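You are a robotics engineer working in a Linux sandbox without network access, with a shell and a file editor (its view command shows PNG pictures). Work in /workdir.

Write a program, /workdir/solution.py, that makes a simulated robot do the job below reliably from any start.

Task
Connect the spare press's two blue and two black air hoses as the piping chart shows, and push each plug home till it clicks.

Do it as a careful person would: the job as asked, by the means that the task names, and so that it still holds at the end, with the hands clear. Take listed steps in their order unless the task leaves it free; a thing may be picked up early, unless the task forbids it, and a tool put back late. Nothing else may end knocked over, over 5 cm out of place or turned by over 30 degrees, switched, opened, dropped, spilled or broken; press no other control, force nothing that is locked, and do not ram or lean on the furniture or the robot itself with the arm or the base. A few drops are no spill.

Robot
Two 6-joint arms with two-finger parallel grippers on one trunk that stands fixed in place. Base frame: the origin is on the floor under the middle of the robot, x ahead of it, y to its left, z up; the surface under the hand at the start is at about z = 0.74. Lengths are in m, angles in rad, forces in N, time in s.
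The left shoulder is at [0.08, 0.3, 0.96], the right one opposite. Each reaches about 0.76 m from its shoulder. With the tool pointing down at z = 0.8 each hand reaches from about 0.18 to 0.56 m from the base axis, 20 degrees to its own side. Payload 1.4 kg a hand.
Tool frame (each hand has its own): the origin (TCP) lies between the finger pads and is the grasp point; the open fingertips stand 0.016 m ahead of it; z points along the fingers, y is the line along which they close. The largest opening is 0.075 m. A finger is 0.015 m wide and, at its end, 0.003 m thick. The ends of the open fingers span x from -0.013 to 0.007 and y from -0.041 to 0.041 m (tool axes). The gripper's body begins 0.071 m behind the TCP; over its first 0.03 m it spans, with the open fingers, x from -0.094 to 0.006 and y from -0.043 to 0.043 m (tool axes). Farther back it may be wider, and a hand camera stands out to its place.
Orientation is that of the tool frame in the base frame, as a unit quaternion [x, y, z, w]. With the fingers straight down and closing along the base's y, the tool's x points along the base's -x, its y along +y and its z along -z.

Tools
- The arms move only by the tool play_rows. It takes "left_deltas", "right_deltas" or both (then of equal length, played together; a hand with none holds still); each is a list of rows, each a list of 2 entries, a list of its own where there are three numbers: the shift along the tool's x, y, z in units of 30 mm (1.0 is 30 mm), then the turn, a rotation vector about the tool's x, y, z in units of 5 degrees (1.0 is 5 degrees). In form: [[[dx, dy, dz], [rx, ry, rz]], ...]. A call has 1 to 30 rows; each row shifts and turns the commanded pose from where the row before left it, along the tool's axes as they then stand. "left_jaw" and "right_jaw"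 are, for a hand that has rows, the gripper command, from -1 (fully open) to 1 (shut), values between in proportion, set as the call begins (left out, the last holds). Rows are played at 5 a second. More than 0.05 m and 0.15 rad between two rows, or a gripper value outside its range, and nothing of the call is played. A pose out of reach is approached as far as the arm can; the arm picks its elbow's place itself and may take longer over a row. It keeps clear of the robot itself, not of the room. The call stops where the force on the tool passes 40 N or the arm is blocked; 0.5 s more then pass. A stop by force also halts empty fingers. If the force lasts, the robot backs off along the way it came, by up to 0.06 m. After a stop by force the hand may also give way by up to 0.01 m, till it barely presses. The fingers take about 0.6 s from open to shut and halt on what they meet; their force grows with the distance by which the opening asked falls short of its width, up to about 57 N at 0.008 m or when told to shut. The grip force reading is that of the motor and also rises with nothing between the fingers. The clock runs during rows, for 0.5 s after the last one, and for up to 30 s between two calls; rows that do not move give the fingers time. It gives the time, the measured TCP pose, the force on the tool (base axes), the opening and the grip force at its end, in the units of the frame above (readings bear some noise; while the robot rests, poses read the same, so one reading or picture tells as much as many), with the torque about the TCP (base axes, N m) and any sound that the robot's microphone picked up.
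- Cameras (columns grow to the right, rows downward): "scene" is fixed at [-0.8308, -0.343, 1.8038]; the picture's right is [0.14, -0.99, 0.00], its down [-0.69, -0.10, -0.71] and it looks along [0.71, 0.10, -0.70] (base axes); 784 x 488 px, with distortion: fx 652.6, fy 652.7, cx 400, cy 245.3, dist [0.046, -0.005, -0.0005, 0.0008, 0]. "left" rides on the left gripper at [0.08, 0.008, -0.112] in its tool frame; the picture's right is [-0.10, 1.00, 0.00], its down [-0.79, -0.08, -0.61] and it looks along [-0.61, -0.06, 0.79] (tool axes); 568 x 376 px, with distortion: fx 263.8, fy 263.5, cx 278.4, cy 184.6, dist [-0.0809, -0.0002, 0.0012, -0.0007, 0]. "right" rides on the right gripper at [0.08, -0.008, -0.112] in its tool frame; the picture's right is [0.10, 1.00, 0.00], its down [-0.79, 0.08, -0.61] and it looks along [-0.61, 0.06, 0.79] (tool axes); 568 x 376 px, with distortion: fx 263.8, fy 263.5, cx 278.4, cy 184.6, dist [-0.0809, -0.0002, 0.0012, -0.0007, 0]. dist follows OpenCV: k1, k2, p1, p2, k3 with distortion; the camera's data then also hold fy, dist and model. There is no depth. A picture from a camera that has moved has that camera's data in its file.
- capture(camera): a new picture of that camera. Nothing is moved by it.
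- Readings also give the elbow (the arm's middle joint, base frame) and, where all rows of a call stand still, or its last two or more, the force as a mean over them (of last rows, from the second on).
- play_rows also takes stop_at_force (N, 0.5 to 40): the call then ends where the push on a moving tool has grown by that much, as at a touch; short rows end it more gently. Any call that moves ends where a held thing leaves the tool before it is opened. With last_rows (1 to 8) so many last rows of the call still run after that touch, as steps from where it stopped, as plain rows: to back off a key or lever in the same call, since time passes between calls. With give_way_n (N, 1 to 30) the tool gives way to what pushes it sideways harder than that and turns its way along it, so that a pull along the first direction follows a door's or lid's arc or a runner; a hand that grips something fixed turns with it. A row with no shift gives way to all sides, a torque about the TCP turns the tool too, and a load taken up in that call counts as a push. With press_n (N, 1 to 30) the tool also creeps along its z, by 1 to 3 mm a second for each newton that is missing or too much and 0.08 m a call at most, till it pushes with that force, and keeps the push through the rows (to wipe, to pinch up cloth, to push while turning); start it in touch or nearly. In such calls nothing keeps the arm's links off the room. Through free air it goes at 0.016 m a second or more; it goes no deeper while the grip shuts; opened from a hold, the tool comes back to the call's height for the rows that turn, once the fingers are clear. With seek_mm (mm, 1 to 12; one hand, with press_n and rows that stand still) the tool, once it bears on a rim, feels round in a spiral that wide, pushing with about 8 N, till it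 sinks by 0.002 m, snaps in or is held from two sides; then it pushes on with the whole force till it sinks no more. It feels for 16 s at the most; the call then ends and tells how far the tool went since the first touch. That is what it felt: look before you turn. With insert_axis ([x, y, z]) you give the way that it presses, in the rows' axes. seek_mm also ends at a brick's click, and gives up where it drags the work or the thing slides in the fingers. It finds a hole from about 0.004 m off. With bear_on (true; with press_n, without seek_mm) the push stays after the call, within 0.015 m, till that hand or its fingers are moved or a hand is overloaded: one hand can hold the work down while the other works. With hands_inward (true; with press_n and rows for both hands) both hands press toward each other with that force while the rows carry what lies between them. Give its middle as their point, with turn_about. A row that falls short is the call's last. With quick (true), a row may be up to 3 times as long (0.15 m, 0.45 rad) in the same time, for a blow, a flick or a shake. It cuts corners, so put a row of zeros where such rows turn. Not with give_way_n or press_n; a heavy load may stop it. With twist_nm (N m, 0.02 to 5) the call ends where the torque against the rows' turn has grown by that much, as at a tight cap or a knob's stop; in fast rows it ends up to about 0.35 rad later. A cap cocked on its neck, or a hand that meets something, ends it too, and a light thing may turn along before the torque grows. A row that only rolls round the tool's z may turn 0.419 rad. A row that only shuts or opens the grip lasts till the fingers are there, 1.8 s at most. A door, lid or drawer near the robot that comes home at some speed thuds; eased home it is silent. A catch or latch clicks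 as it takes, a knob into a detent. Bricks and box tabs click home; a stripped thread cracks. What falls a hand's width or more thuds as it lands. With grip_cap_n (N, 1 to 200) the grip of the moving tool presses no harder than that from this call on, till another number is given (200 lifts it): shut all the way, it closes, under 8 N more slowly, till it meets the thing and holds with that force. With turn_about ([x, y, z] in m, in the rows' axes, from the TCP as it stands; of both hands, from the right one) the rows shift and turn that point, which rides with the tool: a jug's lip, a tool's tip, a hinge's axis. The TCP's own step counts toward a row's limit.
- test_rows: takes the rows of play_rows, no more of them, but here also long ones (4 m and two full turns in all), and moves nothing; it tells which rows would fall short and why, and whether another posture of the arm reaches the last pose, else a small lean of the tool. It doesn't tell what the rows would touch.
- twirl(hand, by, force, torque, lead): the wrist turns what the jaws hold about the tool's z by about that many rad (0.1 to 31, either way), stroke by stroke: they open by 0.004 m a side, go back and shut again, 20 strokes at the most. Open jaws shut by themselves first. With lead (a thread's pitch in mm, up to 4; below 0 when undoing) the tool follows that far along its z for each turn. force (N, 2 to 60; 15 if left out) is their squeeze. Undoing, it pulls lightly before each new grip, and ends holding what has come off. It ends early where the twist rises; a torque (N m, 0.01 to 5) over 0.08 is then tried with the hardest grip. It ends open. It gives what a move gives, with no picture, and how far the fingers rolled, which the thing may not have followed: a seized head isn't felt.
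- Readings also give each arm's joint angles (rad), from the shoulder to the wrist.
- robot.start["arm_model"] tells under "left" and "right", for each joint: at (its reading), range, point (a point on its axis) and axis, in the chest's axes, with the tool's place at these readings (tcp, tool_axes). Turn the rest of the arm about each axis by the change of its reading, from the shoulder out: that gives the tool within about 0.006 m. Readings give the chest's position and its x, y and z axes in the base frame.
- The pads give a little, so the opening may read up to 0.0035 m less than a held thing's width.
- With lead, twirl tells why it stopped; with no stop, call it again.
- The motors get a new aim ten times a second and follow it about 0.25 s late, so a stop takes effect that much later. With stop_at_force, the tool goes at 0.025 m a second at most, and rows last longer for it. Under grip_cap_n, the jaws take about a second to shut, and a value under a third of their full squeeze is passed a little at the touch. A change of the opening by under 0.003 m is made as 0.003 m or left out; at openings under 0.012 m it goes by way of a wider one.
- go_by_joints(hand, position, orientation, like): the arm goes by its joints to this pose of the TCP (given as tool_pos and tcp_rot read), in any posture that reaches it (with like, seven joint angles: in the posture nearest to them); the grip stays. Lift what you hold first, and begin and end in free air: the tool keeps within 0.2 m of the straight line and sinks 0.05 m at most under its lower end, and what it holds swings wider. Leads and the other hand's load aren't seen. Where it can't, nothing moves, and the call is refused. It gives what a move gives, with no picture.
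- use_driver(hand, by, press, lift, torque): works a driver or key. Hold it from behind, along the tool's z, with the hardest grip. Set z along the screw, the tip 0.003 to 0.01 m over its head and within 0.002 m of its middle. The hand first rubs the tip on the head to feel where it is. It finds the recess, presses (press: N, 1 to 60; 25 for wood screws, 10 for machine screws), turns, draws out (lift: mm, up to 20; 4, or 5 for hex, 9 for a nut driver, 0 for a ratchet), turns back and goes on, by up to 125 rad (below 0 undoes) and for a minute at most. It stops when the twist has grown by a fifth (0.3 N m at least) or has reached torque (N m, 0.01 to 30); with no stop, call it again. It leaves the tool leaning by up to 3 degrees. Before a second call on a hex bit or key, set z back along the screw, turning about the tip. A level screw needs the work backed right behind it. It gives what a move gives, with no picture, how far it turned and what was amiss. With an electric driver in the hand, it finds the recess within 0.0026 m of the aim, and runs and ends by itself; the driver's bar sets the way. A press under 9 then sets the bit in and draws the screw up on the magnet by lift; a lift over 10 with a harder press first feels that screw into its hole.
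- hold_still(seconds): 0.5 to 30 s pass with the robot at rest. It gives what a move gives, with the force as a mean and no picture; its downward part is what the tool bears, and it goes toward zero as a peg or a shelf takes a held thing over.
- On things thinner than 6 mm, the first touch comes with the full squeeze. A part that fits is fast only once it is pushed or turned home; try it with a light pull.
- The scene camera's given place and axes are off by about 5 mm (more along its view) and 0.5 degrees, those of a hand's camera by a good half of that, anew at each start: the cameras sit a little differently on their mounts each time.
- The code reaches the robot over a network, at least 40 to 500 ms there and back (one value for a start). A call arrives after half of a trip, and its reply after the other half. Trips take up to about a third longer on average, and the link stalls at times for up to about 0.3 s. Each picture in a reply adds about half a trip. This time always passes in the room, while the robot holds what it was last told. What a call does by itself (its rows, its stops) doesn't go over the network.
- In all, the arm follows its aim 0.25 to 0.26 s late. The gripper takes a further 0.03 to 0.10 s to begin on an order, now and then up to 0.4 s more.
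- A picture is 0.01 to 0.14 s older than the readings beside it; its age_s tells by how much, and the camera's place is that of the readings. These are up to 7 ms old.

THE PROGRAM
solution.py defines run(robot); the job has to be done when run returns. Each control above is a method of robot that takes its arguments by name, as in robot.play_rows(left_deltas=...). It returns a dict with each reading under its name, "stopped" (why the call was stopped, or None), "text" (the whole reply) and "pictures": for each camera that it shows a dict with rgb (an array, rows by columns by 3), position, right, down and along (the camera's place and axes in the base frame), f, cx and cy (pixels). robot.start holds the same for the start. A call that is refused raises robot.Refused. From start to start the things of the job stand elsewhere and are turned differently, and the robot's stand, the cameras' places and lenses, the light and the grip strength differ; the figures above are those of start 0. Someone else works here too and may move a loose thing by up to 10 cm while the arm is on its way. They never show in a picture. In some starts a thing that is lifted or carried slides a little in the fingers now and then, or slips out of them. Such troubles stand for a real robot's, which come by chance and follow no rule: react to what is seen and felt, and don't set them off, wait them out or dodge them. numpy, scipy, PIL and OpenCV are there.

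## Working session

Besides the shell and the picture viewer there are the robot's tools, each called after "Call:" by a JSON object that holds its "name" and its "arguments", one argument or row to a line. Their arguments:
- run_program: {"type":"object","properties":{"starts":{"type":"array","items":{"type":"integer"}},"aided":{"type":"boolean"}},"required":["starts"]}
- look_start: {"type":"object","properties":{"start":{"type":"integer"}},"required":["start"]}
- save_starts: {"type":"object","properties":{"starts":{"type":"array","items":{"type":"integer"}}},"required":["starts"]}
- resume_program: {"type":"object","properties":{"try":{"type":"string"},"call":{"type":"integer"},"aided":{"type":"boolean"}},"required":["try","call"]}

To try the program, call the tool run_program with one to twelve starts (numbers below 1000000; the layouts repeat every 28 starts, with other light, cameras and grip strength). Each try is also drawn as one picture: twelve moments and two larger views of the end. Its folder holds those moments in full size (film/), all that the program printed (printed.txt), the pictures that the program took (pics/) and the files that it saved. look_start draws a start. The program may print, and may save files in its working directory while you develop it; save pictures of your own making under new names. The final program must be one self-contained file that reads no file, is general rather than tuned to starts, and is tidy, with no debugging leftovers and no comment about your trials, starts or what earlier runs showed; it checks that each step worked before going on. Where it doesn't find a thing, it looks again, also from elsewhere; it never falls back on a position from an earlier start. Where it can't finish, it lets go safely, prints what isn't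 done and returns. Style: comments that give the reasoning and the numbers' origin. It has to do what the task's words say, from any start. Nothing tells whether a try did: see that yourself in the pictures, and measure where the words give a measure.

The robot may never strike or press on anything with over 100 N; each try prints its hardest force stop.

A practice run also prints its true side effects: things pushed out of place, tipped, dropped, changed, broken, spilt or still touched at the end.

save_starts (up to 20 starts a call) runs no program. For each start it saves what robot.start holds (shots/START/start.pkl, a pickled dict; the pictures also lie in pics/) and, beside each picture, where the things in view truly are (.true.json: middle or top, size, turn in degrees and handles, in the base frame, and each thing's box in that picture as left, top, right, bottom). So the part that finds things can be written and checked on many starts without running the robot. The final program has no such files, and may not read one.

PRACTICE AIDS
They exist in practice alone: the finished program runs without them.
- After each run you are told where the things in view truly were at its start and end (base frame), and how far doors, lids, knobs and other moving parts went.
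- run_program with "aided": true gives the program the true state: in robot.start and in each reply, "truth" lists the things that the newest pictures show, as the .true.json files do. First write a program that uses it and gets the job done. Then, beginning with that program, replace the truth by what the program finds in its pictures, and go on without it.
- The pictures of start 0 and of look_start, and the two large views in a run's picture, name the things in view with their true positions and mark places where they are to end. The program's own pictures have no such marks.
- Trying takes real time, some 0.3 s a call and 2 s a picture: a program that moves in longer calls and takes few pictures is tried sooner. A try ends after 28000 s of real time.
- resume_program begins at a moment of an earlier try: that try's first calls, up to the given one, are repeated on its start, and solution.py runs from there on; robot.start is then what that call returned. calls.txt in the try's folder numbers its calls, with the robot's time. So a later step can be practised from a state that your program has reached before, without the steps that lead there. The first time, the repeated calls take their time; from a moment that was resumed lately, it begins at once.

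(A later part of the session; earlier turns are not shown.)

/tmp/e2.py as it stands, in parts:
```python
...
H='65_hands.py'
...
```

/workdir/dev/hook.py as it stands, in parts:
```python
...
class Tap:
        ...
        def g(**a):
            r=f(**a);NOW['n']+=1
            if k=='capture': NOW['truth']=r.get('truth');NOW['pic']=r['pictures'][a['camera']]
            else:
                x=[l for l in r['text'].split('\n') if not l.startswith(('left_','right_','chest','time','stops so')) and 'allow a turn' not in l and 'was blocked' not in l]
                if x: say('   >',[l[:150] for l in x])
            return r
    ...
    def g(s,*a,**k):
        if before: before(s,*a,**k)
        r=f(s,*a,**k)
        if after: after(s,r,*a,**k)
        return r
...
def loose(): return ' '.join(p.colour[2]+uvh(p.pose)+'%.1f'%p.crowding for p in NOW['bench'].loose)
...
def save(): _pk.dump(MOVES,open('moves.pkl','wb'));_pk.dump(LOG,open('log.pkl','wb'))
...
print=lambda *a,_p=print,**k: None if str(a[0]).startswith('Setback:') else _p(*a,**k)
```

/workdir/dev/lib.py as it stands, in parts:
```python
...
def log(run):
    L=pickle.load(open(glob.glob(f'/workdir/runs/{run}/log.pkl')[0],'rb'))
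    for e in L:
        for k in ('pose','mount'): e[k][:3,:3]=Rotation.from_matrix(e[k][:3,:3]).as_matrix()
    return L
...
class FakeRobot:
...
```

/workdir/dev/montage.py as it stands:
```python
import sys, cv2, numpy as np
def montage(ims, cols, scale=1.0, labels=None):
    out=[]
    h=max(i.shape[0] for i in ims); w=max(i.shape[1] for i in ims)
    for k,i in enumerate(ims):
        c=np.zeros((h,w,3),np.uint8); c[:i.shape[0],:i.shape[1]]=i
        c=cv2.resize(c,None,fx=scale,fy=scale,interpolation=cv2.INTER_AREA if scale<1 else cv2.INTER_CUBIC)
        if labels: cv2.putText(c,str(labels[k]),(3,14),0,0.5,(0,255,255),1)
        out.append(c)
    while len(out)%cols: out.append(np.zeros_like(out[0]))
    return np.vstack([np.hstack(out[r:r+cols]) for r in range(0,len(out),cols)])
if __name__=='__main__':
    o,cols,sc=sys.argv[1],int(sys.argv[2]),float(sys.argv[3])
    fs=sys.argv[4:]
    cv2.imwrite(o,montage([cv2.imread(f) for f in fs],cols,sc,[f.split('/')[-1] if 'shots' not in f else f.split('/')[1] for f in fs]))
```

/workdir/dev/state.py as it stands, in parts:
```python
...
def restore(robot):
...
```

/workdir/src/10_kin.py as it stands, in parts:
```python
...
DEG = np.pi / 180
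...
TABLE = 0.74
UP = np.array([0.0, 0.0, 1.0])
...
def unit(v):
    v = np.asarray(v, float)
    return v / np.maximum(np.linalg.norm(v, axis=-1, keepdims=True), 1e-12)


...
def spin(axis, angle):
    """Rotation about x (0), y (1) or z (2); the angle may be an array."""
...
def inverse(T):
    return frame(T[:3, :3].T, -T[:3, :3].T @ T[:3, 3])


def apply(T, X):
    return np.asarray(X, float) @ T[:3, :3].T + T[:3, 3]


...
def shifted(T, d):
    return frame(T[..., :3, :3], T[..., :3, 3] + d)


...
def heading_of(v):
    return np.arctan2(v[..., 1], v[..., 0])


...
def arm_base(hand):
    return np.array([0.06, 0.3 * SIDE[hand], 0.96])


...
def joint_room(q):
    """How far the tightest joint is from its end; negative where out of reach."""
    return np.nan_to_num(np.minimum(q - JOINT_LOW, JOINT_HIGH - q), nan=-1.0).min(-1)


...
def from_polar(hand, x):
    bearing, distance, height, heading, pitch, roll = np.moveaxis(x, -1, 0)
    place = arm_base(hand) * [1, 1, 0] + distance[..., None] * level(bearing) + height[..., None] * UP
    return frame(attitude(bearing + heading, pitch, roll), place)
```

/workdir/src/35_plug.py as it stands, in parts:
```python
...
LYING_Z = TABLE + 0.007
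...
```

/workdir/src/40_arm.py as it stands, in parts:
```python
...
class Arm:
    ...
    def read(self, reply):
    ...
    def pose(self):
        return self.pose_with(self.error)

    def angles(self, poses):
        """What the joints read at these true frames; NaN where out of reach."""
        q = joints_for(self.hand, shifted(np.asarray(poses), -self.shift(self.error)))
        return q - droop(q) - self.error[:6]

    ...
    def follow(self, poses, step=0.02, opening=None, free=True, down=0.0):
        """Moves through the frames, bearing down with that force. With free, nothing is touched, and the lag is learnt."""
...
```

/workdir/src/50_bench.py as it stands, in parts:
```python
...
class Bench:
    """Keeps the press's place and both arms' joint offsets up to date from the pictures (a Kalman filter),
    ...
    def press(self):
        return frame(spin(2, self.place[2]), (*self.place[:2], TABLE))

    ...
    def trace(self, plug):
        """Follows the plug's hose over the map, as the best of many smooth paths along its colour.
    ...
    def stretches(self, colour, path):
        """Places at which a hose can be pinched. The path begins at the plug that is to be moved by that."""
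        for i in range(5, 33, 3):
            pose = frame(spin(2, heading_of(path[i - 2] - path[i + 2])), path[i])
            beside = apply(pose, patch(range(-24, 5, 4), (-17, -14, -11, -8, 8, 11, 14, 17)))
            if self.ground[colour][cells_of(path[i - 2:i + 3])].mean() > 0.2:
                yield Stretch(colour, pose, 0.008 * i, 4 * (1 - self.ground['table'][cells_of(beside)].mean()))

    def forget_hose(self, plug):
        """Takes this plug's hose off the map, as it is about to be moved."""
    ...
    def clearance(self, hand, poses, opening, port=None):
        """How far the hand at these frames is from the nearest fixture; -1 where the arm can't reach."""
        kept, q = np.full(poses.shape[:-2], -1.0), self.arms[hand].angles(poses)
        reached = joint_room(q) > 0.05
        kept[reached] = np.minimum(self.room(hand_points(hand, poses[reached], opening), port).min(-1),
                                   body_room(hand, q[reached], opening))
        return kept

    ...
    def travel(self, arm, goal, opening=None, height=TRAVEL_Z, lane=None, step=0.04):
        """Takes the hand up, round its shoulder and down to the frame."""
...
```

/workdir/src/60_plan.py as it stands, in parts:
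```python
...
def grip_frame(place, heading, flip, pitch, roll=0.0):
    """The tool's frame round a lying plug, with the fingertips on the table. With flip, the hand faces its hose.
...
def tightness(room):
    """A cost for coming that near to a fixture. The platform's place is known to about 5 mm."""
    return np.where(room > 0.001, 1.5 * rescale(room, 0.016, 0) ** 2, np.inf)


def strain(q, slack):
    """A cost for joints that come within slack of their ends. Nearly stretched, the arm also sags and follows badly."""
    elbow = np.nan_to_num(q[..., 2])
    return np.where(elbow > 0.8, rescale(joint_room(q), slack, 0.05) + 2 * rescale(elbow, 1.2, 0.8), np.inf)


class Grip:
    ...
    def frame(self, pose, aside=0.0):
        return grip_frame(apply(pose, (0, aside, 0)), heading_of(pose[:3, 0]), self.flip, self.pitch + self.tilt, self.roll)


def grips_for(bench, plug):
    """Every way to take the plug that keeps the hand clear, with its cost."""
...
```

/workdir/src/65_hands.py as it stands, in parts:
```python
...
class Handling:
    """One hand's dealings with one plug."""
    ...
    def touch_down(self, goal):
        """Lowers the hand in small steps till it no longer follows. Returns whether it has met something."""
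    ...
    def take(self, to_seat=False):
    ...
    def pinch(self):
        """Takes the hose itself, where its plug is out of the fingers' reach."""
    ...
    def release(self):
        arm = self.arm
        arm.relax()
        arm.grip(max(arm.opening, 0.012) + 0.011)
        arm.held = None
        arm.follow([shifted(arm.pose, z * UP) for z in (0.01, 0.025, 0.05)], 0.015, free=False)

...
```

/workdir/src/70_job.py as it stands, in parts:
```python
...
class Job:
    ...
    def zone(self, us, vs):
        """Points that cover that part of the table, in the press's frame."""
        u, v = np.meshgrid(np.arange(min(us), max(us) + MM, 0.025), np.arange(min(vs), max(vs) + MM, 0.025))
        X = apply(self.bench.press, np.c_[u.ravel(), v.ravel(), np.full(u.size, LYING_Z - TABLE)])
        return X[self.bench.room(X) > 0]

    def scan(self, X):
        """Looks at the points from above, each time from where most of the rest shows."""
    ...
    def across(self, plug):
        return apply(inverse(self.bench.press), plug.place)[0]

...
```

View /tmp/a.png

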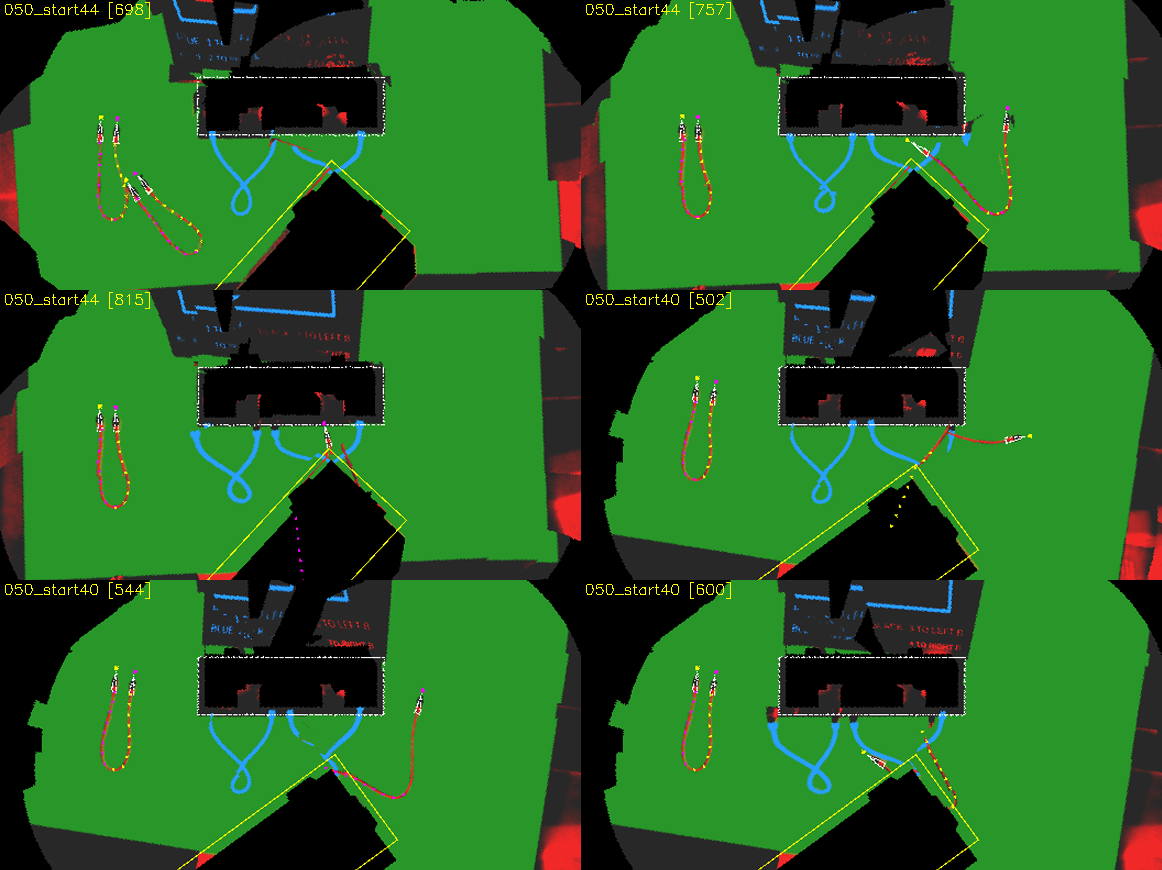

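```bash
cd /workdir; cat src/40_arm.py; grep -n "JOINT_LOW\|JOINT_HIGH" src/10_kin.py; sed -n '/^def polar/,$p' src/10_kin.py; cat dev/mkstate.py; cat dev/x8.py
```

```text
# ---------------------------------------------------------------- moving an arm
# Measured by pushing: each joint is a spring between its aim and its angle (N m / rad), and
# friction leaves it short of the aim by about DEAD_BAND (rad).

STIFFNESS = np.array([80, 80, 80, 10, 10, 10.0])
DEAD_BAND = np.array([5, 14, 12, 12, 12, 12]) * 1e-3
WIDEST, SHUT = 0.075, 0.0
SHORT = 'the arm fell short'


def droop(q):
    """What shoulder and elbow bend, unread, under the hand: 0.05 rad per metre of lever, fitted to pictures."""
    fore = np.hypot(*FOREARM) * np.sin(q[..., 1] + q[..., 2] - np.arctan2(FOREARM[1], FOREARM[0]))
    return 0.05 * (fore[..., None] * [0, 1, 1, 0, 0, 0] + UPPER_ARM * np.sin(q[..., 1:2]) * [0, 1, 0, 0, 0, 0])


def nodded(pose, point, way, angles):
    """The frame, tipped by each angle about one of its points, so that the way ahead dips or rises."""
    pivot = frame(spin(2, heading_of(way)), apply(pose, point))
    return pivot @ frame(spin(1, np.array(angles, float)), np.zeros(3)) @ inverse(pivot) @ pose


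class Setback(Exception):
    """A step did not work out; the job goes on from a fresh look."""


class Arm:
    """One arm. Frames given to it are true ones: it allows for what its joint readings are off by."""

    def __init__(self, robot, hand):
        self.robot, self.hand = robot, hand
        self.error = np.zeros(9)  # what each joint is off by, and the tool's place in the first posture
        self.lag = np.array([-DEAD_BAND, DEAD_BAND])  # aim less angle, after turning either way
        self.aim, self.aim_known = None, False  # the commanded frame, and whether that is beyond doubt
        self.snaps, self.pops, self.shot = 0, 0, None  # plugs were heard to snap in and to pop out
        self.held = None  # the frame of what the fingers hold, in tool axes
        self.read(robot.start)
        self.first = self.q
        self.given_mount = inverse(tool_frame(hand, self.q)) @ camera_frame(robot.start['pictures'][hand])
        self.mount = self.given_mount

    def read(self, reply):
        q, s = reply[f'{self.hand}_joint angles'], SIDE[self.hand]
        q = np.array([-s * q[0], q[1], q[3], q[4], s * (q[5] - np.pi / 2), s * q[6]])
        # The tool's place is given more finely than the angles.
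        rest = reply[f'{self.hand}_tool_pos'] - tool_frame(self.hand, q)[:3, 3]
        self.q = q + np.linalg.pinv(jacobian(self.hand, q), rcond=0.05) @ rest
        self.opening = reply[f'{self.hand}_width']
        self.force = np.array(reply[f'{self.hand}_force'])
        heard = ' '.join(line for line in reply['text'].split('\n') if line.startswith('heard'))
        self.snaps += 'snap' in heard or 'click' in heard
        self.pops += 'pop' in heard

    def shift(self, error):
        """However the joints are off, the readings are true to millimetres where the hand starts."""
        bent = self.first + droop(self.first) + error[:6]
        return (tool_frame(self.hand, self.first) - tool_frame(self.hand, bent))[:3, 3] + error[6:]

    def pose_with(self, error):
        return shifted(tool_frame(self.hand, self.q + droop(self.q) + error[:6]), self.shift(error))

    @property
    def pose(self):
        return self.pose_with(self.error)

    def angles(self, poses):
        """What the joints read at these true frames; NaN where out of reach."""
        q = joints_for(self.hand, shifted(np.asarray(poses), -self.shift(self.error)))
        return q - droop(q) - self.error[:6]

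    def look(self):
        picture = self.robot.capture(camera=self.hand)['pictures'][self.hand]
        shot = Shot(picture, self.pose @ self.mount, self.opening)
        shot.mask_hand(self.mount)
        shot.maps, self.shot = materials(shot), shot
        return shot

    def take_hold(self):
        """Makes the commanded frame known again, by commanding the present one."""
        here = tool_frame(self.hand, self.q)
        try:
            self.read(self.robot.go_by_joints(hand=self.hand, position=here[:3, 3].tolist(),
                                              orientation=Rotation.from_matrix(here[:3, :3]).as_quat().tolist()))
            self.aim, self.aim_known = here, True
        except self.robot.Refused:  # it is tried again before the next move
            self.aim = here if self.aim is None else self.aim

    def play(self, aims, step, opening=None, pause=0):
        """Commands the joint angles in turn, step metres a row. Returns why it was stopped, or None."""
        goals = [tool_frame(self.hand, q) for q in aims]
        jaw = {} if opening is None else {f'{self.hand}_jaw': float(1 - 2 * opening / WIDEST)}
        while True:
            if not self.aim_known:
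                self.take_hold()
            frames = [self.aim]
            for goal in goals:
                whole = untwist(inverse(frames[-1]) @ goal)
                count = int(max(np.linalg.norm(whole[3:]) / step, np.linalg.norm(whole[:3]) / min(5 * step, 0.14))) + 1
                frames += list(frames[-1] @ twist(whole * np.arange(1, count + 1)[:, None] / count))
            frames, goals = frames[:31] + frames[-1:] * pause, frames[31:]
            rows = [untwist(inverse(before) @ after) for before, after in zip(frames, frames[1:])]
            rows = [[(row[3:] / 0.03).tolist(), (row[:3] / (5 * DEG)).tolist()] for row in rows]
            try:
                reply = self.robot.play_rows(**{f'{self.hand}_deltas': rows}, **jaw)
            except self.robot.Refused as why:
                raise Setback(str(why)) from why
            self.read(reply)
            self.aim, stopped = frames[-1], reply['stopped'] or (SHORT if 'short by' in reply['text'] else None)
            if stopped:
                self.aim, self.aim_known = None, False
            if reply['stopped'] or not goals:
                return stopped

    def grip(self, opening):
        self.play([], 0, opening, pause=5)

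    def joints(self, poses):
        q = self.angles(poses)
        if np.isnan(q).any():
            raise Setback('a pose is out of reach')
        return np.clip(q, JOINT_LOW - [0, 0, 0.1, 0, 0, 0] + 0.035, JOINT_HIGH - 0.035)

    def lead(self, turn):
        """What to add to the aims, so that joints turning so get there. Idle ones are held mid-band."""
        return self.lag.mean(0) + np.clip(turn / 0.0015, -1, 1) * (self.lag[1] - self.lag[0]) / 2

    def give(self, force, point=(0, 0, 0)):
        """How far the joints' springs give under that force (a vector, N) at a point of the tool."""
        return force @ jacobian(self.hand, self.q, point) / STIFFNESS

    def follow(self, poses, step=0.02, opening=None, free=True, down=0.0):
        """Moves through the frames, bearing down with that force. With free, nothing is touched, and the lag is learnt."""
        goals = self.joints(poses)
        turns = np.diff(np.vstack([self.q, goals]), axis=0)
        aims = goals + self.lead(turns) + self.give(-down * UP)
        stopped = self.play(aims, step, opening)
        if stopped == SHORT:  # maybe only on the way
            stopped = self.play(aims[-1:], step)
            if stopped in (None, SHORT) and np.linalg.norm(self.pose[:3, 3] - poses[-1][:3, 3]) < (0.012 if free else 0.03):
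                return
        if stopped:
            raise Setback(stopped)
        if free and (np.abs(aims[-1] - self.q) > 4.5 * DEAD_BAND).any():  # more than friction accounts for
            self.aim_known = False
            return
        for j in np.flatnonzero((np.abs(turns[-1]) > 0.0015) & free):
            way = int(turns[-1, j] > 0)
            seen = np.clip(aims[-1, j] - self.q[j], -3.5 * DEAD_BAND[j], 3.5 * DEAD_BAND[j])
            self.lag[way, j] += 0.7 * (seen - self.lag[way, j])
            band = np.clip(self.lag[1, j] - self.lag[0, j], DEAD_BAND[j], 4.5 * DEAD_BAND[j])
            self.lag[1 - way, j] = self.lag[way, j] + (-band if way else band)

    def settle(self, goal, within=MM, point=(0, 0, 0), tries=4):
        """Closes in on the frame till the given point of the tool is there."""
        for _ in range(tries):
            miss = untwist(inverse(self.pose) @ goal)[:3]
            if np.linalg.norm(apply(self.pose, point) - apply(goal, point)) < within and np.abs(miss).max() < 0.02:
                return
            self.follow([goal], 0.012)

    def push(self, line, point, force, nods=(0,)):
        """Pushes with that force (a vector, N) at a point of the tool, keeping the attitude of the frame line.

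        The aim is the frame on the line that the tool has got to, plus what the springs give under
        the force. Pressing by the robot's own control would fold the soft wrist instead. While it
        pushes, the tool tips up or down about the point by each of the nods in turn.
        """
        way = unit(force * [1, 1, 0])
        goal = shifted(line, way * (way @ (apply(self.pose, point) - apply(line, point)) + 2 * MM))
        goals = nodded(goal, point, way, nods)
        q, give = self.joints(goals[~np.isnan(self.angles(goals)).any(1) | (np.array(nods) == 0)]), self.give(force, point)
        aims = list(q + give)
        # A call that ends 0.1 m short of its aim counts as blocked and drops the push, so it ends with less.
        beyond = np.linalg.norm((tool_frame(self.hand, aims[-1]) - tool_frame(self.hand, self.q))[:3, 3])
        if beyond > 0.08:
            aims += aims[-1:] * 3 + [q[-1] + give * 0.08 / beyond]
        return self.play(aims, 0.016)

    def relax(self):
        """Takes the push off, without moving."""
        self.play([self.q + self.lag.mean(0)], 0.025)
92:JOINT_LOW = np.array([-2.58, -1.536, 0.55, -1.536, -1.536, -2.06])  # elbow: short of stretched
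93:JOINT_HIGH = np.array([2.58, 2.06, 3.054, 1.536, 1.536, 2.06])
150:    return np.nan_to_num(np.minimum(q - JOINT_LOW, JOINT_HIGH - q), nan=-1.0).min(-1)
def polar(hand, T):
    """A tool frame as bearing and distance from the shoulder, height, heading less bearing, pitch and roll."""
    x, y, _ = T[:3, 3] - arm_base(hand)
    heading, roll, lean = Rotation.from_matrix(T[:3, :3] @ FINGERS_DOWN).as_euler('ZXY')
    return np.array([np.arctan2(y, x), np.hypot(x, y), T[2, 3], wrap(heading - np.arctan2(y, x)), -lean, roll])


def from_polar(hand, x):
    bearing, distance, height, heading, pitch, roll = np.moveaxis(x, -1, 0)
    place = arm_base(hand) * [1, 1, 0] + distance[..., None] * level(bearing) + height[..., None] * UP
    return frame(attitude(bearing + heading, pitch, roll), place)
# mkstate.py RUN:n ... -> dev/state.py with the program's state at those looks
import sys;sys.path.insert(0,'/workdir/dev')
from lib import *
out={}
for a in sys.argv[1:]:
    run,n=a.split(':');L=log(run);e=[x for x in L if x['n']<=int(n)][-1];s=int(run.split('start')[1])
    first={h:[x for x in L if x['hand']==h][0] for h in SIDE}
    last={h:[x for x in L if x['hand']==h and x['n']<=int(n)][-1] for h in SIDE}
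    out[a]=dict(hand=e['hand'],q=e['q'].tolist(),place=e['place'].tolist(),chart=[x for x in L if x['place'] is not None][5]['place'].tolist(),plugged=sorted(e['plugged']),held=None if e['held'] is None else e['held'].tolist(),
      arms={h:dict(first=first[h]['q'].tolist(),mount=last[h]['mount'].tolist(),error=last[h]['error'].tolist()) for h in SIDE})
open('/workdir/dev/state.py','w').write('STATES='+repr(out)+'''
def restore(robot):
    st=dict(robot.start);pics={}
    for h in SIDE: r=robot.capture(camera=h);st.update(r);pics[h]=r['pictures'][h]
    st['pictures']=pics;robot.start=st;j=Job(robot);b=j.bench
    key=min(STATES,key=lambda k:np.abs(b.arms[STATES[k]['hand']].q-STATES[k]['q']).max());S=STATES[key];print(key)
    for h,a in b.arms.items():
        for k,v in S['arms'][h].items(): setattr(a,k,np.array(v))
    b.place=np.array(S['chart']);b.chart=b.home=b.press;b.place=np.array(S['place']);b.plugged=set(S['plugged']);b.spread*=0.02;j.calibrated=True
    arm=b.arms[S['hand']];H=None
    if S['held'] is not None:
        arm.held=np.array(S['held']);H=Handling.__new__(Handling);H.bench,H.arm,H.bias=b,arm,np.eye(4)
    return j,H
''')

def run(robot):
    robot=Tap(robot);j,H=restore(robot);b,arm=j.bench,H.arm
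    tip=apply(inverse(b.press)@arm.pose,H.tip);port=min(PORT_U,key=lambda p:abs(PORT_U[p]-tip[0]));H.colour=COLOUR_OF[port];H.note_hold(arm.look())
    H.approach=lambda port:None
    try: H.seat(port);print('seated')
    except Setback as w: print(w)
```

```bash
cd /workdir; cat dev/build.sh; cat dev/ed.py; grep -n "^\[\(69[0-9]\|70[0-9]\)\]" runs/050_start44/log.txt | cut -c1-200; python3 - <<'E'
exec(open('dev/lib.py').read())
L=log('050_start44');e=[x for x in L if x['n']<=704][-1];print(e['n'],e['truth'])
E
```

```text
cd /workdir; cat src/*.py dev/hook.py $1 > solution.py; python3 -m pyflakes solution.py 2>/dev/null | grep -v redefinition | head; python3 -c "compile(open('solution.py').read(),'s','exec')"
def sub(f,a,b):
    f='/workdir/src/'+f if '/' not in f else f
    s=open(f).read();assert s.count(a)==1,(f,a,s.count(a));open(f,'w').write(s.replace(a,b))
def cut(f,a,b,new):
    f='/workdir/src/'+f if '/' not in f else f
    s=open(f).read();i=s.index(a);j=s.index(b,i) if b else len(s);open(f,'w').write(s[:i]+new+s[j:])
111:[704] scan a(-429,-54,0)0.4 a(-330,-171,40)0.0 a(-393,-60,2)0.2 a(-359,-194,43)0.5
112:[704] choose RIGHT B (False, None) of 4 bend -1
113:[704] take black (-359,-194,43) right flip 0 pitch 12 roll 0 crowd 0.47
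704 [{'name': 'blue air hose', 'centre': [0.278, -0.262, 0.768], 'corners': [[0.223, -0.222, 0.744], [0.284, -0.36, 0.786], [0.377, -0.275, 0.785], [0.244, -0.202, 0.746]], 'top_z': 0.786}, {'name': 'blue hose plug', 'centre': [0.295, -0.374, 0.786], 'size': [0.014, 0.014, 0.04], 'yaw': 39.0, 'tilt': 91, 'foot_top_z': [0.776, 0.796]}, {'name': 'blue hose plug', 'centre': [0.389, -0.288, 0.785], 'size': [0.014, 0.014, 0.04], 'yaw': 44.0, 'tilt': 92, 'foot_top_z': [0.775, 0.796]}, {'name': 'blue air hose', 'centre': [0.141, -0.408, 0.771], 'corners': [[0.093, -0.375, 0.756], [0.113, -0.515, 0.786], [0.257, -0.385, 0.785], [0.108, -0.359, 0.753]], 'top_z': 0.786}, {'name': 'blue hose plug', 'centre': [0.125, -0.529, 0.786], 'size': [0.014, 0.014, 0.04], 'yaw': 35.0, 'tilt': 91, 'foot_top_z': [0.777, 0.794]}, {'name': 'blue hose plug', 'centre': [0.269, -0.397, 0.785], 'size': [0.014, 0.014, 0.04], 'yaw': 40.0, 'tilt': 92, 'foot_top_z': [0.776, 0.795]}, {'name': 'black air hose', 'centre': [0.497, -0.063, 0.744], 'corners': [[0.428, -0.018, 0.744], [0.549, -0.139, 0.746], [0.578, -0.118, 0.747], [0.456, 0.004, 0.743]], 'top_z': 0.747}, {'name': 'black hose plug', 'centre': [0.59, -0.131, 0.747], 'size': [0.014, 0.014, 0.04], 'yaw': 42.0, 'tilt': 90, 'foot_top_z': [0.737, 0.756]}, {'name': 'black hose plug', 'centre': [0.56, -0.153, 0.747], 'size': [0.014, 0.014, 0.04], 'yaw': 37.0, 'tilt': 94, 'foot_top_z': [0.737, 0.758]}, {'name': 'black air hose', 'centre': [0.328, -0.084, 0.744], 'corners': [[0.253, -0.059, 0.743], [0.247, -0.094, 0.744], [0.419, -0.109, 0.746], [0.425, -0.074, 0.747]], 'top_z': 0.747}, {'name': 'black hose plug', 'centre': [0.442, -0.077, 0.747], 'size': [0.014, 0.014, 0.04], 'yaw': 81.0, 'tilt': 90, 'foot_top_z': [0.737, 0.756]}, {'name': 'black hose plug',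 'centre': [0.436, -0.113, 0.747], 'size': [0.014, 0.014, 0.04], 'yaw': 75.0, 'tilt': 95, 'foot_top_z': [0.736, 0.758]}, {'name': 'spare press', 'centre': [0.305, -0.461, 0.787], 'size': [0.42, 0.13, 0.094], 'yaw': -138.0, 'tilt': 0, 'foot_top_z': [0.74, 0.834]}]
```

```bash
cd /workdir; python3 dev/mkstate.py 050_start44:704; cat > dev/x9.py <<'E'
def hang(robot,arm,tag):
    r=robot.capture(camera='scene');P=arm.pose@arm.held
    F=frame(spin(2,heading_of(P[:3,0])),(*P[:2,3],TABLE));T=r['truth']
    pl=sorted([apply(inverse(F),t['centre']) for t in T if t['name']=='black hose plug'],key=lambda c:np.linalg.norm(c[:2]))
    ho=sorted([t for t in T if t['name']=='black air hose'],key=lambda t:-t['top_z'])[:1]
    print(tag,'z',round(P[2,3]-TABLE,3),'plugs',*[(c*1e3).round().astype(int) for c in pl[:3]],'hose',*[(apply(inverse(F),t['corners'])*1e3).round().astype(int).tolist() for t in ho])
def run(robot):
    robot=Tap(robot);j,H=restore(robot);b=j.bench
    j.scan(j.zone((-0.52,-0.2),(-0.3,0.0)))
    plug=min([p for p in b.loose if p.colour=='black'],key=lambda p:abs(j.across(p)+.33))
    grip=min([(c,g) for g,c in grips_for(b,plug) if not g.flip and g.hand=='right'],key=lambda x:x[0])[1]
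    print('bend',b.trace(plug)[1]);H=Handling(b,grip);H.take();arm=H.arm
    T=b.press@frame(spin(2,np.pi/2),(-.25,-.1,LYING_Z-TABLE));g=grip.frame(T)
    b.travel(arm,shifted(g,.12*UP))
    for z in (.12,.17,.21,.25,.29,.33,.29,.25,.21,.17,.12):
        try: arm.follow([shifted(g,z*UP)]);hang(robot,arm,'')
        except Setback as w: print(z,w)
    for p in (30,45):
      for z in (.25,.29,.33,.37):
        try: arm.follow([shifted(grip_frame(T[:3,3],heading_of(T[:3,0]),0,p*DEG),z*UP)]);hang(robot,arm,p)
        except Setback as w: print(z,w)
    save()
E
sh dev/build.sh "dev/state.py dev/x9.py"
```

```text
(no output)
```

Call:
{"name": "resume_program", "arguments": {
  "try": "050_start44",
  "call": 704,
  "aided": true
}}

```text
start 44: the program crashed; ended at 1171 s after 2 calls; force stops 0; side effects: none; picture: runs/051_start44/film.png
truly, at the start (base frame, m): blue air hose middle [0.072, -0.648, 0.745]; blue hose plug middle [-0.057, -0.62, 0.747], turned -120.0 degrees; blue hose plug middle [0.065, -0.515, 0.747], turned -176.0 degrees; blue air hose middle [-0.049, -0.537, 0.744]; blue hose plug middle [-0.12, -0.447, 0.747], turned -155.0 degrees; blue hose plug middle [-0.084, -0.429, 0.747], turned -161.0 degrees; black air hose middle [0.492, -0.058, 0.744]; black hose plug middle [0.586, -0.121, 0.747], turned 43.0 degrees; black hose plug middle [0.557, -0.15, 0.747], turned 35.0 degrees; black air hose middle [0.328, -0.084, 0.744]; black hose plug middle [0.442, -0.077, 0.747], turned 81.0 degrees; black hose plug middle [0.436, -0.118, 0.747], turned 72.0 degrees; spare press middle [0.279, -0.431, 0.787], turned -140.0 degrees; piping chart middle [0.464, -0.562, 0.873], turned -142.0 degrees
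truly, at the end (base frame, m): blue air hose middle [0.278, -0.262, 0.768]; blue hose plug middle [0.295, -0.374, 0.786], turned 39.0 degrees; blue hose plug middle [0.389, -0.288, 0.785], turned 44.0 degrees; blue air hose middle [0.141, -0.408, 0.771]; blue hose plug middle [0.125, -0.529, 0.786], turned 35.0 degrees; blue hose plug middle [0.269, -0.397, 0.785], turned 40.0 degrees; black air hose middle [0.497, -0.063, 0.744]; black hose plug middle [0.59, -0.131, 0.747], turned 42.0 degrees; black hose plug middle [0.56, -0.153, 0.747], turned 37.0 degrees; black air hose middle [0.328, -0.084, 0.744]; black hose plug middle [0.442, -0.077, 0.747], turned 81.0 degrees; black hose plug middle [0.436, -0.113, 0.747], turned 75.0 degrees; spare press middle [0.305, -0.461, 0.787], turned -138.0 degrees
050_start44:704
Traceback (most recent call last):
  File "solution.py", line 2247, in run
    j.scan(j.zone((-0.52,-0.2),(-0.3,0.0)))
    ~~~~~~^^^^^^^^^^^^^^^^^^^^^^^^^^^^^^^^^
  File "solution.py", line 2153, in g
    r=f(s,*a,**k)
  File "solution.py", line 1794, in scan
    shown &= bench.in_sight(arm.shot, X + d, camera)
             ~~~~~~~~~~~~~~^^^^^^^^^^^^^^^^^^^^^^^^^
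  File "solution.py", line 1009, in in_sight
    seen = shot.shows(shot.project(X, pose)) & (np.linalg.norm(X - eye, axis=1) < min(0.52, 2.4 * (eye[2] - TABLE)))
           ^^^^^^^^^^
AttributeError: 'NoneType' object has no attribute 'shows'
```

```bash
cd /workdir; sed -i "s/        for k,v in S\['arms'\]\[h\].items(): setattr(a,k,np.array(v))/        for k,v in S['arms'][h].items(): setattr(a,k,np.array(v))\n        a.look()/" dev/mkstate.py; python3 dev/mkstate.py 050_start44:704; sh dev/build.sh "dev/state.py dev/x9.py"
```

```text
(no output)
```

Call:
{"name": "resume_program", "arguments": {
  "try": "050_start44",
  "call": 704,
  "aided": true
}}

```text
start 44: the program ran to its end; ended at 1242 s after 72 calls; force stops 0; side effects: air hose black2 b is still touched; picture: runs/052_start44/film.png
truly, at the start (base frame, m): blue air hose middle [0.072, -0.648, 0.745]; blue hose plug middle [-0.057, -0.62, 0.747], turned -120.0 degrees; blue hose plug middle [0.065, -0.515, 0.747], turned -176.0 degrees; blue air hose middle [-0.049, -0.537, 0.744]; blue hose plug middle [-0.12, -0.447, 0.747], turned -155.0 degrees; blue hose plug middle [-0.084, -0.429, 0.747], turned -161.0 degrees; black air hose middle [0.492, -0.058, 0.744]; black hose plug middle [0.586, -0.121, 0.747], turned 43.0 degrees; black hose plug middle [0.557, -0.15, 0.747], turned 35.0 degrees; black air hose middle [0.328, -0.084, 0.744]; black hose plug middle [0.442, -0.077, 0.747], turned 81.0 degrees; black hose plug middle [0.436, -0.118, 0.747], turned 72.0 degrees; spare press middle [0.279, -0.431, 0.787], turned -140.0 degrees; piping chart middle [0.464, -0.562, 0.873], turned -142.0 degrees
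truly, at the end (base frame, m): blue air hose middle [0.278, -0.262, 0.768]; blue hose plug middle [0.295, -0.374, 0.786], turned 39.0 degrees; blue air hose middle [0.141, -0.408, 0.771]; blue hose plug middle [0.125, -0.529, 0.786], turned 35.0 degrees; blue hose plug middle [0.269, -0.397, 0.785], turned 40.0 degrees; black air hose middle [0.497, -0.063, 0.744]; black hose plug middle [0.589, -0.131, 0.747], turned 42.0 degrees; black hose plug middle [0.56, -0.154, 0.747], turned 36.0 degrees; black air hose middle [0.386, -0.18, 0.949]; black hose plug middle [0.411, -0.131, 0.759], turned -93.0 degrees; black hose plug middle [0.444, -0.209, 1.129], turned 22.0 degrees
0_start44:704
bend 1
 z 0.126 plugs [  0  -3 128] [-83 112   8] [ 48 146   7] hose [[-181, -41, 35], [-164, -69, 63], [-18, -2, 127], [-93, 98, 11]]
 z 0.176 plugs [ -1  -4 178] [-79 111  10] [ 51 141   7] hose [[-184, -34, 80], [-171, -54, 108], [-19, -3, 176], [-89, 98, 18]]
 z 0.216 plugs [ -2  -3 217] [-82 106  11] [ 51 142   7] hose [[-172, -40, 99], [-161, -56, 131], [-19, -3, 216], [-90, 93, 20]]
 z 0.256 plugs [ -4  -2 256] [-98  82  14] [ 49 142   7] hose [[-169, -56, 141], [-158, -64, 168], [-21, -3, 255], [-105, 71, 27]]
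 z 0.296 plugs [ -3  -2 297] [-107   67   17] [ 38 128   7] hose [[-152, -60, 165], [-146, -65, 187], [-20, -2, 295], [-112, 58, 31]]
 z 0.357 plugs [ -3   0 356] [ 2 71  7] [  5 108   7] hose [[-93, -75, 192], [-92, -77, 208], [-20, 0, 352], [-135, 9, 36]]
 z 0.294 plugs [ -2   0 295] [-107   77   16] [ 41 132   7] hose [[-148, -56, 160], [-143, -61, 183], [-20, 1, 293], [-111, 67, 31]]
 z 0.255 plugs [  0   2 258] [-100   88   15] [ 52 145   7] hose [[-163, -49, 134], [-156, -60, 162], [-17, 1, 257], [-106, 77, 27]]
 z 0.219 plugs [ -1   3 221] [-103   85   13] [ 49 143   7] hose [[-178, -55, 121], [-161, -68, 152], [-18, 3, 219], [-110, 74, 24]]
 z 0.179 plugs [  1   0 181] [-103   83   11] [ 50 141   7] hose [[-183, -65, 100], [-161, -79, 127], [-17, 0, 180], [-111, 70, 20]]
 z 0.127 plugs [  0   1 130] [-85 111   8] [ 52 144   7] hose [[-183, -41, 40], [-165, -68, 68], [-18, 1, 128], [-95, 97, 11]]
30 z 0.262 plugs [ -2  -3 263] [-84 113  11] [ 49 145   7] hose [[-132, -30, 87], [-130, -64, 128], [-17, -3, 255], [-89, 98, 20]]
30 z 0.302 plugs [ -3  -4 303] [-93  90  14] [ 44 144   7] hose [[-126, -59, 133], [-121, -70, 162], [-18, -4, 294], [-96, 76, 27]]
30 z 0.346 plugs [ -3  -2 346] [-100   69   17] [ 35 127   7] hose [[-103, -61, 169], [-101, -65, 192], [-18, -2, 337], [-100, 60, 32]]
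30 z 0.409 plugs [ -2   2 410] [ 1 67  7] [ -1 104   7] hose [[-104, 45, 65], [-62, -52, 232], [-16, 3, 400], [-104, 45, 65]]
45 z 0.26 plugs [  0   1 263] [-69 108  10] [ 52 141   7] hose [[-111, -73, 101], [-104, -74, 123], [-13, 1, 250], [-73, 92, 18]]
45 z 0.307 plugs [ -5  -2 306] [-78 102  13] [ 41 138   7] hose [[-101, -69, 140], [-98, -68, 154], [-17, -2, 294], [-81, 88, 24]]
45 z 0.345 plugs [ -5  -1 345] [-88  59  17] [ 43 144   7] hose [[-96, -76, 165], [-94, -79, 181], [-18, -1, 333], [-89, 49, 31]]
45 z 0.389 plugs [ -5   1 389] [-83  28  19] [ 29 124   7] hose [[-76, -19, 127], [-66, -68, 211], [-18, 1, 376], [-83, 23, 36]]
```

```bash
cd /workdir; R=""; for r in $(ls runs | grep -E '^0(3[5-9]|4[0-9]|50)'); do [ -f runs/$r/log.pkl ] && R="$R $r"; done; python3 dev/lays.py $R 2>&1 | sed 's/start//; s/  */ /g' | tail -70
```

```text
18 1015 blue (420,-132,-95) f0 -> (358, 1, -44) bend -1 | rel [-186 -169 7] [-187 -168 7] 
18 1087 blue (348,-252,-140) f0 -> (359, -79, -29) bend -1 | rel [-189 -80 7] [-134 211 8] FLIP
18 1135 blue (332,-265,-141) f0 -> (359, 0, -14) bend -1 | rel [133 151 9] [150 169 8] FLIP
18 1228 blue (257,-6,-17) f0 -> (484, -67, 29) bend 1 | rel [-88 125 7] [180 -4 7] FLIP
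21 116 black (-369,-109,12) f0 -> (400, 39, -15) bend -1 | rel [-22 28 7] [-158 88 8] FLIP
21 530 blue (379,-274,177) f0 -> (-320, -40, 15) bend 1 | rel [-22 -96 9] [-116 -174 54] FLIP
21 631 blue (-218,-98,5) f0 -> (-304, -137, 14) bend 1 | rel [ 59 -11 7] [56 35 7] 
21 667 blue (-352,-91,3) f0 -> (360, -39, 0) bend -1 | rel [-1 -1 7] [-103 -148 7] 
21 711 blue (507,-147,-60) f0 -> (-320, -40, 15) bend 1 | rel [-7 -2 7] [-288 120 7] 
24 100 black (-310,16,-6) f0 -> (39, -158, 44) bend -1 | rel [ 2 -8 8] [ -38 -136 14] 
24 147 black (44,-152,45) f0 -> (360, -39, -29) bend -1 | rel [-4 -8 7] [-216 -73 7] 
24 857 blue (82,-278,135) f1 -> (-320, -80, -104) bend 1 | rel [-45 40 7] [-355 106 -27] 
24 909 blue (-358,-33,-75) f0 -> (-279, -79, -75) bend 1 | rel [-1 5 7] [-181 172 7] 
24 1341 blue (268,-361,172) f1 -> (291, -190, 59) bend -1 | rel [49 5 7] 
8 43 black (-327,-70,13) f0 -> (79, -160, 60) bend -1 | rel [ -8 -20 7] [-125 -144 7] 
8 91 black (100,-150,38) f0 -> (319, 0, 0) bend -1 | rel [-10 -9 7] [-186 -44 7] 
8 547 blue (332,-136,148) f1 -> (-120, -280, -90) bend 1 | rel [221 265 64] [373 159 8] 
8 603 blue (368,-285,154) f1 -> (0, -240, -60) bend 1 | rel [-3 4 7] [-38 94 7] 
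8 649 blue (-3,-239,-59) f0 -> (-320, -39, 14) bend 1 | rel [-4 6 7] [-119 131 7] 
8 831 blue (206,-119,177) f1 -> (279, -200, 89) bend -1 | rel [ 0 -1 7] [-228 -132 7] 
14 151 black (-357,-23,3) f0 -> (360, 39, -30) bend -1 | rel [-77 69 7] [-183 82 8] FLIP
14 201 black (259,7,23) f0 -> (360, 0, -30) bend -1 | rel [-3 -1 7] [-53 -98 7] 
14 798 blue (212,-266,162) f1 -> (-319, 0, -15) bend 1 | rel [-6 4 7] [-265 121 7] 
14 981 blue (239,-303,155) f1 -> (-399, -200, 150) bend -1 | rel [-4 4 7] [-177 -147 7] 
14 1035 blue (-392,-200,136) f0 -> (320, -79, -29) bend -1 | rel [-12 0 8] [-13 -1 8] 
16 94 black (-430,-89,10) f0 -> (441, 40, -29) bend -1 | rel [-11 11 7] [-113 89 8] FLIP
16 536 blue (244,-106,156) f1 -> (-286, -87, 0) bend 1 | rel [ -6 -10 7] [ 0 -15 7] FLIP
16 1623 blue (207,-76,64) f0 -> (359, 120, -14) bend -1 | rel [6 0 7] [ -62 -127 7] 
17 92 black (-304,-100,18) f0 -> (320, 0, 0) bend -1 | rel [-6 -4 7] [-80 64 12] FLIP
17 430 blue (405,-173,-170) f0 -> (-320, -40, 14) bend 1 | rel [ -2 -13 8] [-16 -31 7] FLIP
17 704 blue (346,-266,-168) f0 -> (359, 0, 0) bend -1 | rel [ 3 -8 7] [ -83 -121 7] 
18 145 black (-377,-40,-21) f0 -> (399, -45, -45) bend -1 | rel [-1 2 7] [-137 85 8] FLIP
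18 565 blue (272,-349,-160) f0 -> (-319, -40, 0) bend 1 | rel [-211 -16 8] [-320 -87 -231] FLIP
18 649 blue (-300,-249,37) f0 -> (-319, 0, -15) bend -1 | rel [-177 5 8] [-177 5 8] FLIP
18 886 blue (157,-182,169) f1 -> (397, -79, 14) bend 1 | rel [-27 -14 8] [ 19 -37 8] FLIP
18 934 blue (427,-37,76) f1 -> (397, 0, 14) bend 1 | rel [-7 -7 8] [ -83 -146 7] FLIP
18 990 blue (399,1,-9) f0 -> (280, -80, -15) bend -1 | rel [-12 -2 8] [ -95 -185 7] 
49 92 black (-364,-110,15) f0 -> (400, 39, -15) bend -1 | rel [-11 -10 7] [-218 -58 9] 
49 420 blue (350,-133,-143) f0 -> (-320, -79, 29) bend 1 | rel [ 4 -2 7] [-257 130 7] 
49 593 blue (450,-220,-177) f0 -> (319, 0, 0) bend -1 | rel [-2 0 7] [ -82 -111 7] 
52 113 black (-393,62,-14) f0 -> (39, -160, 44) bend -1 | rel [ 1 -7 7] [ -82 -144 7] 
52 176 black (40,-160,39) f0 -> (279, -39, -15) bend -1 | rel [-1 -1 7] [-89 -79 7] 
52 499 blue (351,-129,-173) f1 -> (-159, -200, -89) bend 1 | rel [ 6 -36 7] [74 65 41] 
52 550 blue (-163,-235,-130) f0 -> (-320, 39, 0) bend 1 | rel [0 2 7] [-268 -272 7] FLIP
52 900 blue (341,-335,163) f1 -> (240, -160, 59) bend -1 | rel [-3 -8 7] [-130 -146 7] 
22 91 blue (313,-172,-172) f0 -> (-319, 40, -15) bend 1 | rel [-2 -1 7] [-21 -36 12] FLIP
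22 639 blue (287,-316,-164) f0 -> (360, 39, -30) bend -1 | rel [ 1 -1 7] [-183 -145 7] 
22 809 black (-298,-10,-13) f0 -> (320, -40, -15) bend -1 | rel [-100 -32 7] [-354 62 7] FLIP
22 873 black (318,-147,-76) f0 -> (320, -40, -15) bend -1 | rel [-2 -4 7] [-177 -139 7] 
25 119 blue (241,-216,165) f1 -> (-280, -39, -15) bend 1 | rel [-6 -4 7] [-64 66 7] 
25 366 blue (304,-356,166) f0 -> (360, 78, -30) bend -1 | rel [-1 -9 7] [-118 -140 7] 
25 590 black (-342,5,-4) f0 -> (320, -40, -15) bend -1 | rel [-40 5 8] [-252 274 7] FLIP
25 670 black (303,-69,-77) f0 -> (400, -40, -30) bend -1 | rel [-8 5 7] [-187 195 42] FLIP
40 98 blue (325,-379,-153) f0 -> (-280, 0, 0) bend 1 | rel [-9 3 7] [-11 3 7] 
40 447 black (-294,-128,53) f0 -> (320, -80, -14) bend -1 | rel [-16 -4 8] [-232 258 7] FLIP
40 502 black (323,-97,-77) f0 -> (399, -40, -30) bend -1 | rel [-58 91 7] [-300 222 9] FLIP
42 148 blue (213,-258,174) f1 -> (-279, 0, -15) bend 1 | rel [-10 -6 9] [-85 95 7] 
42 349 blue (242,-290,151) f1 -> (480, -240, -150) bend -1 | rel [-4 0 7] [-16 -50 7] 
42 393 blue (482,-235,-153) f0 -> (279, -79, -14) bend -1 | rel [ 2 -6 7] [ -97 -141 7] 
42 584 black (-357,-35,0) f0 -> (360, -40, -30) bend -1 | rel [ 6 -20 7] [-333 84 7] FLIP
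42 638 black (377,-42,-62) f0 -> (439, -79, -59) bend -1 | rel [ 4 -3 7] [ -93 -119 7] 
44 131 blue (213,-119,144) f1 -> (-322, -78, 0) bend 1 | rel [-6 2 7] [-131 99 7] 
44 704 black (-359,-194,43) f0 -> (320, -40, 0) bend -1 | rel [-4 13 7] [-80 183 40] FLIP
74 132 blue (282,-323,-168) f0 -> (-319, 39, 0) bend 1 | rel [-9 -6 7] [-9 -6 7] FLIP
74 334 blue (410,-162,-110) f0 -> (359, -39, -30) bend -1 | rel [-188 -122 7] [-190 -122 7] 
74 392 blue (366,-254,-138) f0 -> (359, 40, -29) bend -1 | rel [ 23 -16 10] [66 22 10] FLIP
74 454 blue (377,128,-52) f0 -> (443, 38, 14) bend 1 | rel [61 18 7] [69 20 7] 
74 615 blue (346,78,-90) f0 -> (479, -100, 0) bend 1 | rel [16 0 7] [47 -4 7] FLIP
74 802 black (-393,-47,0) f0 -> (321, -40, -14) bend -1 | rel [-70 10 10] [-158 315 58] FLIP
74 893 black (291,-97,-134) f0 -> (360, -39, -29) bend -1 | rel [-15 -5 7] [-160 151 49] FLIP
```

```bash
cd /workdir; python3 - <<'E'
exec(open('dev/lib.py').read())
b=Bench(FakeRobot(0));a=b.arms['right'];print(arm_base('right'))
for z in (0.9,0.96,1.03,1.08):
  for hd in (0,60,100):
    s=''
    for p in (0,12,25,40):
        d=np.arange(.2,.7,.01);P=from_polar('right',np.array([(-1.5,x,z,hd*DEG,p*DEG,0) for x in d]));q=a.angles(P);ok=joint_room(q+[0,0,.05,0,0,0])>.04
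        s+=' p%d %s'%(p,(round(d[ok].min(),2),round(d[ok].max(),2)) if ok.any() else None)
    print(z,hd,s.replace('np.float64',''))
E
```

```text
[ 0.06 -0.3   0.96]
0.9 0  p0 ((0.2), (0.45)) p12 ((0.2), (0.5)) p25 ((0.2), (0.56)) p40 ((0.2), (0.62))
0.9 60  p0 ((0.2), (0.47)) p12 ((0.2), (0.5)) p25 ((0.2), (0.52)) p40 ((0.2), (0.55))
0.9 100  p0 ((0.2), (0.5)) p12 ((0.2), (0.48)) p25 ((0.2), (0.46)) p40 ((0.41), (0.41))
0.96 0  p0 ((0.2), (0.4)) p12 ((0.2), (0.47)) p25 ((0.2), (0.53)) p40 ((0.2), (0.6))
0.96 60  p0 ((0.2), (0.42)) p12 ((0.2), (0.46)) p25 ((0.2), (0.5)) p40 ((0.2), (0.53))
0.96 100  p0 ((0.2), (0.45)) p12 ((0.2), (0.43)) p25 ((0.2), (0.39)) p40 None
1.03 0  p0 None p12 ((0.2), (0.41)) p25 ((0.2), (0.49)) p40 ((0.2), (0.56))
1.03 60  p0 None p12 ((0.2), (0.37)) p25 ((0.2), (0.43)) p40 ((0.2), (0.49))
1.03 100  p0 None p12 None p25 None p40 None
1.08 0  p0 None p12 None p25 ((0.2), (0.45)) p40 ((0.2), (0.53))
1.08 60  p0 None p12 None p25 None p40 ((0.25), (0.42))
1.08 100  p0 None p12 None p25 None p40 None
```

```bash
cd /workdir; sed -n '/^class Plug/,/^def spot_plugs/p' src/35_plug.py | head -70; cat > dev/x9.py <<'E'
def hang(robot,arm,tag,F):
    r=robot.capture(camera='scene');T=r['truth']
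    pl=sorted([apply(inverse(F),t['centre']) for t in T if t['name']=='black hose plug'],key=lambda c:np.linalg.norm(c[:2]))
    print(tag,'z',round(arm.pose[2,3]-TABLE,3),'plugs',*[(c*1e3).round().astype(int) for c in pl[:2]])
def run(robot):
    robot=Tap(robot);j,H=restore(robot);b=j.bench
    j.scan(j.zone((-0.52,-0.2),(-0.3,0.0)))
    plug=min([p for p in b.loose if p.colour=='black'],key=lambda p:abs(j.across(p)+.33))
    path,bend=b.trace(plug)
    for goal_uvh in ((.40,-.22,20),(-.36,-.22,-10),(.38,-.2,0)):
        d=unit((path[24]-(path[0]+path[-1])/2)*[1,1,0]);opts=[]
        for st in b.stretches('black',path):
            if not .13<st.back<.25: continue
            own=frame(spin(2,heading_of(d)),st.place)
            spot=b.press@frame(spin(2,goal_uvh[2]*DEG-np.pi/2),(*goal_uvh[:2],LYING_Z-TABLE))
            for g,c in grips_for(b,st):
                goal=g.frame(spot@inverse(own)@st.pose)
                opts.append((c+tightness(b.clearance(g.hand,goal[None],.02))[0]+strain(b.arms[g.hand].angles(goal),.4),g,goal,spot))
        c,grip,goal,spot=min(opts,key=lambda o:o[0]);print('cost',c,grip.plug.back,grip.flip)
        H=Handling(b,grip);b.forget_hose(plug);H.pinch();arm=H.arm;d=spot[:3,0]
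        runs=shifted(goal,np.array([-back*d+z*UP for back,z in ((.17,.24),(.16,.18),(.09,.1),(.02,.03))]))
        b.travel(arm,runs[0],None,1.0,.11,.03);F=spot.copy();F[2,3]=TABLE
        hang(robot,arm,'',F)
        for r in runs[1:]: arm.follow([r],.015);hang(robot,arm,'',F)
        arm.follow([shifted(goal,.01*UP)],.015);H.touch_down(goal);H.release();hang(robot,arm,'end',F)
        X=j.zone((-.56,.56),(-.4,.16));j.scan(X[np.linalg.norm(X-spot[:3,3]+.1*d,axis=1)<.25]);print(NOW['n'],loose())
        plug=min([p for p in b.loose if p.colour=='black'],key=lambda p:np.linalg.norm(p.place-spot[:3,3]+.2*d));path,bend=b.trace(plug);save()
E
sh dev/build.sh "dev/state.py dev/x9.py"
```

```text
class Plug:
    """A loose plug as last seen, with the best places for the fingers beside it."""

    back, slack = 0.0, HOSE_LENGTH

    def __init__(self, shot, colour, pose, score):
        self.shot, self.colour, self.pose, self.score = shot, colour, pose, score
        offsets, self.faces, self.crowding = np.arange(8, 21), [], 0
        for s in (1, -1):
            uv = shot.project(apply(pose, patch(range(-18, 7, 3), s * offsets) - 3 * MM * UP))
            taken = np.where(shot.shows(uv), 1 - sample(shot.maps['table'], uv), 0.1).reshape(-1, len(offsets))
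            taken = np.sort(taken, axis=0)[-4:].mean(0)
            # A fingertip needs 3 mm and some play; what lies between it and the plug would be pinched along.
            costs = [taken[i:i + 6].mean() + 0.5 * taken[1:i + 1].max(initial=0) + 0.015 * (6 - i) for i in range(7)]
            self.faces.append(s * (offsets[np.argmin(costs)] + 1) * MM)
            self.crowding += min(costs)

    @property
    def place(self):
        return self.pose[:3, 3]

    @property
    def bend(self):
        """About where the middle of its hose lies."""
        return apply(self.pose, (-LEG, 0, 0))


class Stretch:
    """A piece of hose that is taken in place of its plug, which lies that far along it."""

    faces, score = (0.013, -0.013), 1

    def __init__(self, colour, pose, far, crowding):
        self.colour, self.pose, self.place, self.crowding = colour, pose, pose[:3, 3], crowding
        self.back = min(far + TIP, 0.17)  # behind the plug, as far as the hose is straight
        self.slack = HOSE_LENGTH - far  # to its other plug
```

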